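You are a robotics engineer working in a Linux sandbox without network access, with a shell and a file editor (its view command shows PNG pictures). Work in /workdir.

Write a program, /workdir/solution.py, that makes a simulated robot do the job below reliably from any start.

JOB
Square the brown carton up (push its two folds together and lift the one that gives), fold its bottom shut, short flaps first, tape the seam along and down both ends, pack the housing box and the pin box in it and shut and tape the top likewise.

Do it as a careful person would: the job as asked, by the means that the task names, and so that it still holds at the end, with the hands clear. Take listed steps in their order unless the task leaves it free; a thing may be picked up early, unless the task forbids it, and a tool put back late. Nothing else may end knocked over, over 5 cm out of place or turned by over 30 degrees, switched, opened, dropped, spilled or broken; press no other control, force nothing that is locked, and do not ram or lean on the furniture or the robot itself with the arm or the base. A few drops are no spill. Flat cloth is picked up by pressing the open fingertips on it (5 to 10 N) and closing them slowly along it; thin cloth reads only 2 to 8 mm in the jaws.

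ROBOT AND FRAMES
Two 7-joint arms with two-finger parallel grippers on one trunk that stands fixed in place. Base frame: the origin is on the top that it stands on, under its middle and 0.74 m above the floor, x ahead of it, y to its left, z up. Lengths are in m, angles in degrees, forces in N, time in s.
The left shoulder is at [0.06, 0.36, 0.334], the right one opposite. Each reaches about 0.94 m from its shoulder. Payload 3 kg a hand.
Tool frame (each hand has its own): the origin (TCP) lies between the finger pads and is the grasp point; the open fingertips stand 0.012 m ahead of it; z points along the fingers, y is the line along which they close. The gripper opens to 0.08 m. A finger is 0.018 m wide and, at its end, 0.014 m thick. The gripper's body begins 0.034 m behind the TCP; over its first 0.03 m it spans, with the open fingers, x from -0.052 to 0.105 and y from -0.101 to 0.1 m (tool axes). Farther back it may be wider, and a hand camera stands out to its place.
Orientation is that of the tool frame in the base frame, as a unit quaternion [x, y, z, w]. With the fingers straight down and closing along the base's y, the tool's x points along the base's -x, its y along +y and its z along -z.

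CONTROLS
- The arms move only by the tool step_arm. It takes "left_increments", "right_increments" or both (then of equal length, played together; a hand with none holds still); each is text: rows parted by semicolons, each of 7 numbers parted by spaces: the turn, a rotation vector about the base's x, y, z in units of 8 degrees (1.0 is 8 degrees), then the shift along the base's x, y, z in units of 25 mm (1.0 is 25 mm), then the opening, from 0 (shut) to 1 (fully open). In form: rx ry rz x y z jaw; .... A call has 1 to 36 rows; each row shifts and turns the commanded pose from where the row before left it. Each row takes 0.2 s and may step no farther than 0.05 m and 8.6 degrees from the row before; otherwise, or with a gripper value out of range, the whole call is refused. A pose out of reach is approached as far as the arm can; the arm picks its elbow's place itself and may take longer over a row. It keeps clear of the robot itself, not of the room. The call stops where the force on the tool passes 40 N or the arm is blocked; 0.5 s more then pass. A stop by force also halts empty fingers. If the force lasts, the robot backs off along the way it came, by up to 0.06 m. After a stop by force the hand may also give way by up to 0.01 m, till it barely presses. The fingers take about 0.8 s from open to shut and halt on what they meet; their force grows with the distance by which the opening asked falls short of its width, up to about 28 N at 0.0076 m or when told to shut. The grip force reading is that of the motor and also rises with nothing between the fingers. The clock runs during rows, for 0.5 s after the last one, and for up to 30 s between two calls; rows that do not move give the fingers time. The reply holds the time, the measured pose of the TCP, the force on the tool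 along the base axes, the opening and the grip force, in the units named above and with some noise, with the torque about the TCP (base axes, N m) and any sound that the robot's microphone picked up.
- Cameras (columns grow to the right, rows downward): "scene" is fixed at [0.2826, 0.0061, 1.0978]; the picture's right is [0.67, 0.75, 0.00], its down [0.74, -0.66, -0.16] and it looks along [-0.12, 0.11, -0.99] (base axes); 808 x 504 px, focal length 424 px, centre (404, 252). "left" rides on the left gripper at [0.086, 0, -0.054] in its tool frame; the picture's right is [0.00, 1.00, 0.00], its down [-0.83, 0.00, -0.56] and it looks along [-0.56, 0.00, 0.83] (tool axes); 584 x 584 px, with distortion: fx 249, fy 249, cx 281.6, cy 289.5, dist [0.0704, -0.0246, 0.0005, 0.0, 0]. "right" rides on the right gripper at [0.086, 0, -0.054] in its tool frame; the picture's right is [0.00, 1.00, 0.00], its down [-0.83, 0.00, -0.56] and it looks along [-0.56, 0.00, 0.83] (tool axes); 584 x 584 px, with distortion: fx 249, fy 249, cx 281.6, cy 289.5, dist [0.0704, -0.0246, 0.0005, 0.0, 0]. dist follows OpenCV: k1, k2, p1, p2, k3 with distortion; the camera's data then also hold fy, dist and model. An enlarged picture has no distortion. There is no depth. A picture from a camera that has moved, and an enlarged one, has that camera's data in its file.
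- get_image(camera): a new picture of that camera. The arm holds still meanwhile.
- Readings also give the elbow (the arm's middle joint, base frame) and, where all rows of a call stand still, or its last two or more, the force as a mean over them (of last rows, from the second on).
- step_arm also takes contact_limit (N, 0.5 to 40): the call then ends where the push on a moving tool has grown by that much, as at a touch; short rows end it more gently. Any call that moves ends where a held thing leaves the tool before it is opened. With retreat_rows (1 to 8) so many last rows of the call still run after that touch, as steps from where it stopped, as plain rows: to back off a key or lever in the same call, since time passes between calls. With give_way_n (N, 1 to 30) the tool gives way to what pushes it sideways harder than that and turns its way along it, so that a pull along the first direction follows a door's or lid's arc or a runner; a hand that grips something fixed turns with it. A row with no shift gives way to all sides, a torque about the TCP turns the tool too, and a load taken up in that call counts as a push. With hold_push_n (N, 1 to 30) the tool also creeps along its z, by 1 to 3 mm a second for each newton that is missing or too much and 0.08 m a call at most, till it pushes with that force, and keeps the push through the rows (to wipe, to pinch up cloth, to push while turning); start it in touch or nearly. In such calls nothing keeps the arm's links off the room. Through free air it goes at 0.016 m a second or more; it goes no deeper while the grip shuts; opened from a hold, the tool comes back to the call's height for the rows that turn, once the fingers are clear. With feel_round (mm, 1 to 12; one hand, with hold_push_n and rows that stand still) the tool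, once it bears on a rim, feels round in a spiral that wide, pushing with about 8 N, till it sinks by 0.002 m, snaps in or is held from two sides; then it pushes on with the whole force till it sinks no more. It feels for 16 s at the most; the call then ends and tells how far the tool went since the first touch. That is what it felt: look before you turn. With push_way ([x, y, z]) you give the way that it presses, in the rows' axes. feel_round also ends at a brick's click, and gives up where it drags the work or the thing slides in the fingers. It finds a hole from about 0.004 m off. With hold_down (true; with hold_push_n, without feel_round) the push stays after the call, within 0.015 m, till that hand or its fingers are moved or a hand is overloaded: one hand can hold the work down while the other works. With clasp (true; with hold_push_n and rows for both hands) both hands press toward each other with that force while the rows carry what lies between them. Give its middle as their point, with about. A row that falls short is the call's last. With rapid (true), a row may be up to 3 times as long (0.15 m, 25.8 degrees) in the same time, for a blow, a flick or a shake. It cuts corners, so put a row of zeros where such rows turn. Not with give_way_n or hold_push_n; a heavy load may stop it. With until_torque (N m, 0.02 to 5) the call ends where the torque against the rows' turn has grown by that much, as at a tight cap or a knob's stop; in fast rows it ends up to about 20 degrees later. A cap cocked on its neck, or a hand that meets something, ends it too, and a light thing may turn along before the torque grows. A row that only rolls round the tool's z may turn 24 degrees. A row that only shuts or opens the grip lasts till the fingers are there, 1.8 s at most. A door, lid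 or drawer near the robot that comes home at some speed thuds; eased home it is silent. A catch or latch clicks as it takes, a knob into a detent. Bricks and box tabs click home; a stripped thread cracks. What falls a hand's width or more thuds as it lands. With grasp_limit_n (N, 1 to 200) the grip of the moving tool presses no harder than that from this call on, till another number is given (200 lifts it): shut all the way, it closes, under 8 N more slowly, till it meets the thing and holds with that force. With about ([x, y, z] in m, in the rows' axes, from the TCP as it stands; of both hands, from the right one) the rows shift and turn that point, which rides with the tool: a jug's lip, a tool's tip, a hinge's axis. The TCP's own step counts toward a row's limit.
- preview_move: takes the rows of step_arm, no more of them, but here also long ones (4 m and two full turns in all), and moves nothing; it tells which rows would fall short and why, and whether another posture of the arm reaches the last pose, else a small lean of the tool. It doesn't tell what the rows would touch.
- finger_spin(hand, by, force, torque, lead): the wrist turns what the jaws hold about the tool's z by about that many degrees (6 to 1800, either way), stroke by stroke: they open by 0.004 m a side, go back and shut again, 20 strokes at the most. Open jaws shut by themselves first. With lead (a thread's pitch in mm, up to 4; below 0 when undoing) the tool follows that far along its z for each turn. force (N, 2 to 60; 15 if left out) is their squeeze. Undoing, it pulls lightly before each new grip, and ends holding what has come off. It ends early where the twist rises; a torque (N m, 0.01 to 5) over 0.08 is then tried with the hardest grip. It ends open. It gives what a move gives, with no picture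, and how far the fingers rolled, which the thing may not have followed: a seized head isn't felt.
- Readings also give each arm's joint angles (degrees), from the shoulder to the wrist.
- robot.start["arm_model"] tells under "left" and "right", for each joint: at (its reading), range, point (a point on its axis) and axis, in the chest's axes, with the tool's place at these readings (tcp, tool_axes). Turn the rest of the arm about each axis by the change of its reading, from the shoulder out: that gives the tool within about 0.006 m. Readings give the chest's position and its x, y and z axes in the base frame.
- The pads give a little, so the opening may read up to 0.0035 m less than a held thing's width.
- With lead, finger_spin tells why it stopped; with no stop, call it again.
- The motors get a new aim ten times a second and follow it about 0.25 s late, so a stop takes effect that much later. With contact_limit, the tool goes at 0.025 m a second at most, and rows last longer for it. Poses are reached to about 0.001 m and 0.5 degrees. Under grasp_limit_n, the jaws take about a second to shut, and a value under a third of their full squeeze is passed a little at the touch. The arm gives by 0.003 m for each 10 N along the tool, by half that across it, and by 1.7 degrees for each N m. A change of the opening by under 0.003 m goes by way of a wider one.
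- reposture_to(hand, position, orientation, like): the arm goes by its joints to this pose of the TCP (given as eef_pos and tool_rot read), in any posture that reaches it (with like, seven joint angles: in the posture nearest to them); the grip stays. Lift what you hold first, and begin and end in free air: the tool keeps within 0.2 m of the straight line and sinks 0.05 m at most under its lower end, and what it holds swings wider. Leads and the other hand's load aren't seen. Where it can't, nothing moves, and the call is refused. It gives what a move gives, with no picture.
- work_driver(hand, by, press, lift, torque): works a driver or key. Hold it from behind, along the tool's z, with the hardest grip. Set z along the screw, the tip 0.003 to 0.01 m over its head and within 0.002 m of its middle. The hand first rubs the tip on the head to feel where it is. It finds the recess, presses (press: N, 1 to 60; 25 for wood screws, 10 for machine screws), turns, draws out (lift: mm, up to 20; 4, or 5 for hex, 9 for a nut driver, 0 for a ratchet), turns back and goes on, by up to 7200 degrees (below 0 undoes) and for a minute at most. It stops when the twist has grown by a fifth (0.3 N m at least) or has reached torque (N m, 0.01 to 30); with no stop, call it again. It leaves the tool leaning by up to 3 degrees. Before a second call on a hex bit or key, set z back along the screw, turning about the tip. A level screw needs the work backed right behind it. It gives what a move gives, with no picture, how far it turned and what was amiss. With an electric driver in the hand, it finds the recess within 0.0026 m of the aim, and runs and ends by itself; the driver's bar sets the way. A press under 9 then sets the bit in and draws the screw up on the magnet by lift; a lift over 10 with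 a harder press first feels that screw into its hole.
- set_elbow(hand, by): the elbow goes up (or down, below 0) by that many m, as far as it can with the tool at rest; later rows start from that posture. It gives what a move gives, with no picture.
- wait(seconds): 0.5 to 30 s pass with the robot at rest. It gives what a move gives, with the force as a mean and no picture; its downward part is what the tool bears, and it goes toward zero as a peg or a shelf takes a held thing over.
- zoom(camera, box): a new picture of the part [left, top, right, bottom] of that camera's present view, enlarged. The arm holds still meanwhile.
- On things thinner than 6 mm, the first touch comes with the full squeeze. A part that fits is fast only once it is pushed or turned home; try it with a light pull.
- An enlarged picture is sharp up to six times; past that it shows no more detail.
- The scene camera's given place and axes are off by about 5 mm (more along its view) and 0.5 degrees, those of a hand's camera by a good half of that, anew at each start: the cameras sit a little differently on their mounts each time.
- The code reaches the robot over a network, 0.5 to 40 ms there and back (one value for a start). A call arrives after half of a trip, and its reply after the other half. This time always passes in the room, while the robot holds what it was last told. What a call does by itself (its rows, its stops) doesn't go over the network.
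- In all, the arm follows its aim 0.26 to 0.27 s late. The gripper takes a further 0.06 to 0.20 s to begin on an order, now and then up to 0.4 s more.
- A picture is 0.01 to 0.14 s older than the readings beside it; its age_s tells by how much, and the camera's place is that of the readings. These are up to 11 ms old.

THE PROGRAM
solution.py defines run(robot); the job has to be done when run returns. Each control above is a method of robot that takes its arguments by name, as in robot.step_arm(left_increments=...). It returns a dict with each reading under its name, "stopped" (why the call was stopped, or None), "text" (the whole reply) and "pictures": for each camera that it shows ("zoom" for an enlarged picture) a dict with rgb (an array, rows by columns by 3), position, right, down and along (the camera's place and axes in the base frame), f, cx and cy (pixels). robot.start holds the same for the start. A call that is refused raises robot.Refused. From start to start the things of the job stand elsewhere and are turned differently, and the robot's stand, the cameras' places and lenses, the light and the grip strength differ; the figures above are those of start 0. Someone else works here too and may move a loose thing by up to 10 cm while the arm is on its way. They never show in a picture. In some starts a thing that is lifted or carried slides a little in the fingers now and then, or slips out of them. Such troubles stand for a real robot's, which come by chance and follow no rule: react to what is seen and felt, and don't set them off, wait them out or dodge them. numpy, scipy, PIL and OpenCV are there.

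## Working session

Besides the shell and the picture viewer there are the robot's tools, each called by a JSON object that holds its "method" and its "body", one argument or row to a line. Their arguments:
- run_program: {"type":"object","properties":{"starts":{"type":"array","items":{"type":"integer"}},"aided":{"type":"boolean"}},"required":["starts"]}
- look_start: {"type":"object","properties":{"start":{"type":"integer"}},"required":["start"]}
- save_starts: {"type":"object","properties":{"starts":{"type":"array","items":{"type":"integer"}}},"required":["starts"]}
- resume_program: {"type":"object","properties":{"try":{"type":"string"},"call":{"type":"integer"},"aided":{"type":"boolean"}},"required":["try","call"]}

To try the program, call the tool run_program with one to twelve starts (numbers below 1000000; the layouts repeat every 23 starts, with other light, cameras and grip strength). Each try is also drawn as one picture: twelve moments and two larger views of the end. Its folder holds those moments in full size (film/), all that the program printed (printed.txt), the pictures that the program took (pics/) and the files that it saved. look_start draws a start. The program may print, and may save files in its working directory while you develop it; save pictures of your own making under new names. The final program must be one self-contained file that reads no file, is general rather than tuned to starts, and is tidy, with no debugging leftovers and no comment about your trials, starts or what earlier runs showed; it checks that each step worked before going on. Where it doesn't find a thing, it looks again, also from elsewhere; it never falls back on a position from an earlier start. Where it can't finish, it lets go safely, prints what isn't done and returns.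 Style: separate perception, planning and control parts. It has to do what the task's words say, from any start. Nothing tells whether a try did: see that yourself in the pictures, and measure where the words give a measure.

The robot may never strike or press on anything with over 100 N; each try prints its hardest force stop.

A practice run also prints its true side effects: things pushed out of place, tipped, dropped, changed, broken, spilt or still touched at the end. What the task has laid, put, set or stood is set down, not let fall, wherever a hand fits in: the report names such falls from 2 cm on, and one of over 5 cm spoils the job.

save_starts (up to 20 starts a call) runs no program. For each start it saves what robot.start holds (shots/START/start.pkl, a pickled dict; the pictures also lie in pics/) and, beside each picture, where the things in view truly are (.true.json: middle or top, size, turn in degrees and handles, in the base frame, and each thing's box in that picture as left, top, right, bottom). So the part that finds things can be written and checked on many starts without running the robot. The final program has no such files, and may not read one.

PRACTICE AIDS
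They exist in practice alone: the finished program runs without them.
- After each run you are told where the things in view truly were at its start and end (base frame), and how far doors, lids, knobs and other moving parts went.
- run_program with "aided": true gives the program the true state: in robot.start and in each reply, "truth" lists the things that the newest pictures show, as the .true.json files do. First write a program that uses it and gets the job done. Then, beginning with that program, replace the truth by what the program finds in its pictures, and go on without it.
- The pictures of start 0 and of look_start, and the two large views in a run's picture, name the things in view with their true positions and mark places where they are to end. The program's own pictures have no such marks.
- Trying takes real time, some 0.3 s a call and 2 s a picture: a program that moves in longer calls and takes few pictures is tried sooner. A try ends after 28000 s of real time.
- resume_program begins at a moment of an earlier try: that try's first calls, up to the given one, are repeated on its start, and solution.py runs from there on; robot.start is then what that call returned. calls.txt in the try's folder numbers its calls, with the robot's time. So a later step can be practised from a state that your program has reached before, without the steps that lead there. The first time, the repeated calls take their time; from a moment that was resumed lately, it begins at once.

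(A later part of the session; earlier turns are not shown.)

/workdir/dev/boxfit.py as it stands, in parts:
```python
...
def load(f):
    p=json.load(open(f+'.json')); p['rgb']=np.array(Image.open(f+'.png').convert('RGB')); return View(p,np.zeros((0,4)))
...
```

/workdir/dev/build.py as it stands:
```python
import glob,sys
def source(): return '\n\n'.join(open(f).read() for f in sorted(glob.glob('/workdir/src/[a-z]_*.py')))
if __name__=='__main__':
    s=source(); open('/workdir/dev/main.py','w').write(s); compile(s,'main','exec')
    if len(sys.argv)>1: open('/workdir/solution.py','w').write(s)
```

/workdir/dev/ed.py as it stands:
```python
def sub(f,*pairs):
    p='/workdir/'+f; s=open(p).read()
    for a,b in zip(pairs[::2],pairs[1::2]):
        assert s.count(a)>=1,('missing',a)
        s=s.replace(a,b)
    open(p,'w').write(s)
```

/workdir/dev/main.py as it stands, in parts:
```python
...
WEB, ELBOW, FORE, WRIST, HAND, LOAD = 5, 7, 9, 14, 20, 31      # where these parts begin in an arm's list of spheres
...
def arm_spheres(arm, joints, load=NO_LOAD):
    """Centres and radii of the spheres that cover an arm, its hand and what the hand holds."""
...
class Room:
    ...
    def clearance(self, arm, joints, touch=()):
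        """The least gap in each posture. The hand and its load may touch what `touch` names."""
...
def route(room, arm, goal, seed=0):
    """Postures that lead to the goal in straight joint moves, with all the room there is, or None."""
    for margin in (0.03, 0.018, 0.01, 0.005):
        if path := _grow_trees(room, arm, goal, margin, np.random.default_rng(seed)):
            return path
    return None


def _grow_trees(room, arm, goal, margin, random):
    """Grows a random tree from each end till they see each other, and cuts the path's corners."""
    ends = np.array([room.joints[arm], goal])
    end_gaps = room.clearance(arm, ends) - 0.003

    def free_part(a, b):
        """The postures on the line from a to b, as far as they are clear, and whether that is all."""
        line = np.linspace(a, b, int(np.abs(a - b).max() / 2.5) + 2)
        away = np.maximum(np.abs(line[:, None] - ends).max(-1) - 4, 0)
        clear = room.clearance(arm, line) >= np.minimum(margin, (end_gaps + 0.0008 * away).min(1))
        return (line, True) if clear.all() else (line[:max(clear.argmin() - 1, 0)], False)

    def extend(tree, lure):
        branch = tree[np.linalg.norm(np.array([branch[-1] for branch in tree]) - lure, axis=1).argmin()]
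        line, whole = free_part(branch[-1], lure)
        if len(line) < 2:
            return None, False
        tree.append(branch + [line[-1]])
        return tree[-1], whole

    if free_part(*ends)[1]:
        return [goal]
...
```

```bash
cd /workdir; python3 - <<'E'
import sys; sys.path.insert(0,'dev')
from ed import sub
sub('src/d_plan.py','''    """Postures that lead to the goal in straight joint moves, with all the room there is, or None."""
    for margin in (0.03, 0.018, 0.01, 0.005):
        if path := _grow_trees(room, arm, goal, margin, np.random.default_rng(seed)):
            return path
    return None


def _grow_trees(room, arm, goal, margin, random):
    """Grows a random tree from each end till they see each other, and cuts the path's corners."""
    ends = np.array([room.joints[arm], goal])
    end_gaps = room.clearance(arm, ends) - 0.003

    def free_part(a, b):
        """The postures on the line from a to b, as far as they are clear, and whether that is all."""
        line = np.linspace(a, b, int(np.abs(a - b).max() / 2.5) + 2)
        away = np.maximum(np.abs(line[:, None] - ends).max(-1) - 4, 0)
        clear = room.clearance(arm, line) >= np.minimum(margin, (end_gaps + 0.0008 * away).min(1))
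''','''    """Postures that lead to the goal in straight joint moves, with all the room there is, or None.

    A load is kept near the direct way if that can be done, so that it stays over the table.
    """
    near = itertools.product((0.1, 0.2), (0.03, 0.018)) if len(room.loads[arm]) else ()
    for detour, margin in (*near, *itertools.product([np.inf], (0.03, 0.018, 0.01, 0.005))):
        if path := _grow_trees(room, arm, goal, margin, detour, np.random.default_rng(seed)):
            return path
    return None


def _grow_trees(room, arm, goal, margin, detour, random):
    """Grows a random tree from each end till they see each other, and cuts the path's corners."""
    def load_place(joints):
        return arm_spheres(arm, joints, room.loads[arm])[0][:, LOAD:].mean(1)

    ends = np.array([room.joints[arm], goal])
    end_gaps = room.clearance(arm, ends) - 0.003

    def free_part(a, b):
        """The postures on the line from a to b, as far as they are clear, and whether that is all."""
        line = np.linspace(a, b, int(np.abs(a - b).max() / 2.5) + 2)
        away = np.maximum(np.abs(line[:, None] - ends).max(-1) - 4, 0)
        clear = room.clearance(arm, line) >= np.minimum(margin, (end_gaps + 0.0008 * away).min(1))
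        if detour < np.inf:
            places, bounds = load_place(line), load_place(ends)
            clear &= np.all((places > bounds.min(0) - detour) & (places < bounds.max(0) + detour), 1)
''')
E
python3 dev/build.py; cat > /tmp/t8.py <<'E'
import sys,pickle,time; sys.path.insert(0,'/workdir/dev')
import main
from main import *
np.set_printoptions(precision=2,suppress=True,linewidth=200)
g=main._grow_trees; T=[]
def grow(*a):
    t=time.time(); r=g(*a); T.append(f'{a[4]}/{a[3]}:{time.time()-t:.0f}s'); return r
main._grow_trees=grow
for k,c,room,arm,goal in pickle.load(open(sys.argv[1],'rb')):
    T.clear(); p=route(room,arm,goal); Q=np.vstack([np.linspace(a,b,12) for a,b in zip([room.joints[arm]]+p,p)]); P=arm_spheres(arm,Q,room.loads[arm])[0][:,LOAD:].mean(1)
    print(k,c,len(p),'len',int(np.abs(np.diff(Q,axis=0)).max(1).sum()),P.min(0),P.max(0),*T,flush=True)
E
export OMP_NUM_THREADS=1; (python3 /tmp/t8.py /tmp/ra.pkl > /tmp/a.txt & python3 /tmp/t8.py /tmp/rb.pkl > /tmp/b.txt; wait); cat /tmp/a.txt /tmp/b.txt
```

```text
20 tape/run_tape 7 len 300 [0.07 0.32 0.08] [0.29 0.64 0.25] 0.1/0.03:3s
20 tape/return_gun 5 len 321 [ 0.03 -0.11  0.08] [0.4  0.72 0.4 ] 0.1/0.03:4s 0.1/0.018:4s 0.2/0.03:4s
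20 tape/run_tape 5 len 195 [0.07 0.32 0.08] [0.3  0.64 0.12] 0.1/0.03:3s 0.1/0.018:2s
20 tape/return_gun 7 len 289 [-0.   -0.17  0.08] [0.38 0.71 0.4 ] 0.1/0.03:4s 0.1/0.018:4s 0.2/0.03:4s 0.2/0.018:1s
3 tape/run_tape 2 len 233 [ 0.2  -0.61  0.08] [0.88 0.26 0.71] 0.1/0.03:3s 0.1/0.018:4s 0.2/0.03:4s 0.2/0.018:5s inf/0.03:0s
3 tape/return_gun 4 len 213 [ 0.17 -0.57  0.08] [ 0.41 -0.23  0.3 ] 0.1/0.03:4s
3 tape/run_tape 5 len 264 [ 0.15 -0.56  0.08] [0.93 0.39 0.62] 0.1/0.03:4s 0.1/0.018:4s 0.2/0.03:4s 0.2/0.018:5s inf/0.03:0s
3 tape/return_gun 3 len 193 [ 0.15 -0.56  0.07] [ 0.41 -0.2   0.22] 0.1/0.03:5s 0.1/0.018:1s
11 tape/run_tape 3 len 203 [ 0.2  -0.77  0.08] [0.9  0.38 0.25] 0.1/0.03:4s 0.1/0.018:3s 0.2/0.03:3s 0.2/0.018:4s inf/0.03:0s
11 tape/return_gun 3 len 185 [ 0.17 -0.73  0.08] [ 0.31 -0.23  0.3 ] 0.1/0.03:4s 0.1/0.018:4s 0.2/0.03:0s
11 tape/run_tape 2 len 299 [ 0.07 -0.86  0.08] [0.65 0.26 0.94] 0.1/0.03:4s 0.1/0.018:4s 0.2/0.03:4s 0.2/0.018:4s inf/0.03:0s
11 tape/return_gun 5 len 202 [ 0.17 -0.64  0.07] [ 0.32 -0.2   0.24] 0.1/0.03:4s 0.1/0.018:1s
9 tape/run_tape 2 len 228 [ 0.18 -0.85  0.08] [0.9  0.26 0.71] 0.1/0.03:5s 0.1/0.018:4s 0.2/0.03:4s 0.2/0.018:4s inf/0.03:0s
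9 tape/return_gun 4 len 215 [ 0.15 -0.69  0.07] [ 0.28 -0.23  0.37] 0.1/0.03:5s 0.1/0.018:4s
9 tape/run_tape 2 len 228 [ 0.18 -0.86  0.08] [0.94 0.29 0.63] 0.1/0.03:4s 0.1/0.018:4s 0.2/0.03:4s 0.2/0.018:5s inf/0.03:0s
9 tape/return_gun 3 len 190 [ 0.17 -0.69  0.08] [ 0.27 -0.2   0.22] 0.1/0.03:5s 0.1/0.018:1s
15 tape/run_tape 4 len 299 [ 0.2  -0.7   0.08] [0.47 0.24 0.38] 0.1/0.03:4s 0.1/0.018:4s 0.2/0.03:5s 0.2/0.018:3s
15 tape/return_gun 2 len 169 [ 0.18 -0.6   0.07] [ 0.36 -0.23  0.3 ] 0.1/0.03:5s 0.1/0.018:3s
15 tape/run_tape 2 len 225 [ 0.19 -0.73  0.08] [0.88 0.29 0.63] 0.1/0.03:4s 0.1/0.018:3s 0.2/0.03:4s 0.2/0.018:4s inf/0.03:0s
15 tape/return_gun 5 len 228 [ 0.17 -0.59  0.08] [ 0.37 -0.13  0.27] 0.1/0.03:1s
13 tape/run_tape 2 len 215 [ 0.18 -0.84  0.08] [0.9  0.26 0.71] 0.1/0.03:3s 0.1/0.018:4s 0.2/0.03:4s 0.2/0.018:5s inf/0.03:0s
13 tape/return_gun 4 len 158 [ 0.18 -0.64  0.07] [ 0.28 -0.23  0.3 ] 0.1/0.03:4s 0.1/0.018:1s
13 tape/run_tape 2 len 214 [ 0.18 -0.85  0.08] [0.94 0.29 0.63] 0.1/0.03:4s 0.1/0.018:4s 0.2/0.03:4s 0.2/0.018:4s inf/0.03:0s
13 tape/return_gun 3 len 189 [ 0.17 -0.65  0.07] [ 0.27 -0.2   0.22] 0.1/0.03:3s 0.1/0.018:1s
```

```bash
cd /workdir; python3 - <<'E'
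import sys; sys.path.insert(0,'dev')
from ed import sub
sub('src/d_plan.py','''    near = itertools.product((0.1, 0.2), (0.03, 0.018)) if len(room.loads[arm]) else ()
    for detour, margin in (*near, *itertools.product([np.inf], (0.03, 0.018, 0.01, 0.005))):
''','''    near = [(0.022, detour) for detour in (0.1, 0.2, 0.35) if len(room.loads[arm])]
    for margin, detour in near + [(margin, np.inf) for margin in (0.03, 0.018, 0.01, 0.005)]:
''')
E
python3 dev/build.py; export OMP_NUM_THREADS=1; (python3 /tmp/t8.py /tmp/ra.pkl > /tmp/a.txt & python3 /tmp/t8.py /tmp/rb.pkl > /tmp/b.txt; wait); cat /tmp/a.txt /tmp/b.txt
```

```text
20 tape/run_tape 4 len 185 [0.07 0.32 0.07] [0.29 0.64 0.21] 0.1/0.022:2s
20 tape/return_gun 3 len 222 [ 0.07 -0.19  0.08] [0.4  0.57 0.3 ] 0.1/0.022:4s 0.2/0.022:4s
20 tape/run_tape 6 len 214 [0.07 0.31 0.07] [0.3  0.64 0.18] 0.1/0.022:3s
20 tape/return_gun 4 len 219 [ 0.07 -0.28  0.08] [0.37 0.55 0.41] 0.1/0.022:4s 0.2/0.022:3s
3 tape/run_tape 4 len 272 [ 0.2  -0.64  0.08] [0.49 0.23 0.39] 0.1/0.022:4s 0.2/0.022:4s
3 tape/return_gun 2 len 226 [ 0.18 -0.62  0.07] [ 0.38 -0.23  0.3 ] 0.1/0.022:5s 0.2/0.022:0s
3 tape/run_tape 5 len 317 [ 0.19 -0.47  0.08] [0.47 0.39 0.28] 0.1/0.022:3s 0.2/0.022:4s
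3 tape/return_gun 6 len 200 [ 0.15 -0.57  0.07] [ 0.41 -0.2   0.22] 0.1/0.022:1s
11 tape/run_tape 6 len 280 [ 0.18 -0.76  0.07] [0.57 0.29 0.49] 0.1/0.022:3s 0.2/0.022:4s 0.35/0.022:1s
11 tape/return_gun 3 len 173 [ 0.18 -0.64  0.08] [ 0.31 -0.23  0.3 ] 0.1/0.022:1s
11 tape/run_tape 4 len 241 [ 0.19 -0.78  0.08] [0.57 0.27 0.44] 0.1/0.022:3s 0.2/0.022:4s 0.35/0.022:2s
11 tape/return_gun 4 len 181 [ 0.12 -0.63  0.07] [ 0.33 -0.2   0.22] 0.1/0.022:1s
9 tape/run_tape 7 len 335 [ 0.18 -0.76  0.08] [0.4  0.26 0.41] 0.1/0.022:4s 0.2/0.022:3s
9 tape/return_gun 2 len 194 [ 0.18 -0.66  0.08] [ 0.27 -0.23  0.3 ] 0.1/0.022:3s
9 tape/run_tape 10 len 351 [ 0.18 -0.6   0.08] [0.54 0.37 0.46] 0.1/0.022:4s 0.2/0.022:5s 0.35/0.022:3s
9 tape/return_gun 4 len 193 [ 0.17 -0.69  0.08] [ 0.24 -0.2   0.22] 0.1/0.022:1s
15 tape/run_tape 4 len 294 [ 0.2  -0.66  0.08] [0.47 0.24 0.44] 0.1/0.022:4s 0.2/0.022:5s 0.35/0.022:2s
15 tape/return_gun 4 len 202 [ 0.18 -0.6   0.07] [ 0.37 -0.16  0.36] 0.1/0.022:3s
15 tape/run_tape 2 len 225 [ 0.19 -0.73  0.08] [0.88 0.29 0.63] 0.1/0.022:4s 0.2/0.022:4s 0.35/0.022:5s inf/0.03:0s
15 tape/return_gun 4 len 185 [ 0.15 -0.6   0.07] [ 0.37 -0.2   0.22] 0.1/0.022:2s
13 tape/run_tape 5 len 321 [ 0.18 -0.61  0.08] [0.55 0.22 0.55] 0.1/0.022:4s 0.2/0.022:4s 0.35/0.022:4s
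13 tape/return_gun 3 len 212 [ 0.09 -0.74  0.08] [ 0.26 -0.23  0.3 ] 0.1/0.022:4s 0.2/0.022:0s
13 tape/run_tape 2 len 214 [ 0.18 -0.85  0.08] [0.94 0.29 0.63] 0.1/0.022:4s 0.2/0.022:4s 0.35/0.022:4s inf/0.03:0s
13 tape/return_gun 5 len 251 [ 0.17 -0.64  0.07] [ 0.28 -0.2   0.22] 0.1/0.022:3s
```

```bash
cd /workdir; ls; wc -l src/*.py; cat solution.py
```

```text
dev
pics
runs
shots
solution.py
src
src_ctx10
src_ctx11
src_ctx13
src_ctx14
src_ctx15
src_ctx16
src_ctx17
src_ctx8
src_ctx9
start0
view
   252 src/a_base.py
    95 src/b_shapes.py
   309 src/c_see.py
   183 src/d_plan.py
   244 src/e_ways.py
   154 src/f_control.py
   183 src/g_bench.py
   610 src/h_job.py
  2030 total
import sys; sys.path.insert(0,'/workdir/dev'); import drive
def run(robot):
    drive.quiet(robot,verbose=True)
```

```bash
cd /workdir; python3 dev/build.py; python3 dev/ends.py 106; python3 -c "
for s in range(132,170): print(s, s%23, end=' | ')"
```

```text
132 17 | 133 18 | 134 19 | 135 20 | 136 21 | 137 22 | 138 0 | 139 1 | 140 2 | 141 3 | 142 4 | 143 5 | 144 6 | 145 7 | 146 8 | 147 9 | 148 10 | 149 11 | 150 12 | 151 13 | 152 14 | 153 15 | 154 16 | 155 17 | 156 18 | 157 19 | 158 20 | 159 21 | 160 22 | 161 0 | 162 1 | 163 2 | 164 3 | 165 4 | 166 5 | 167 6 | 168 7 | 169 8 | 
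```

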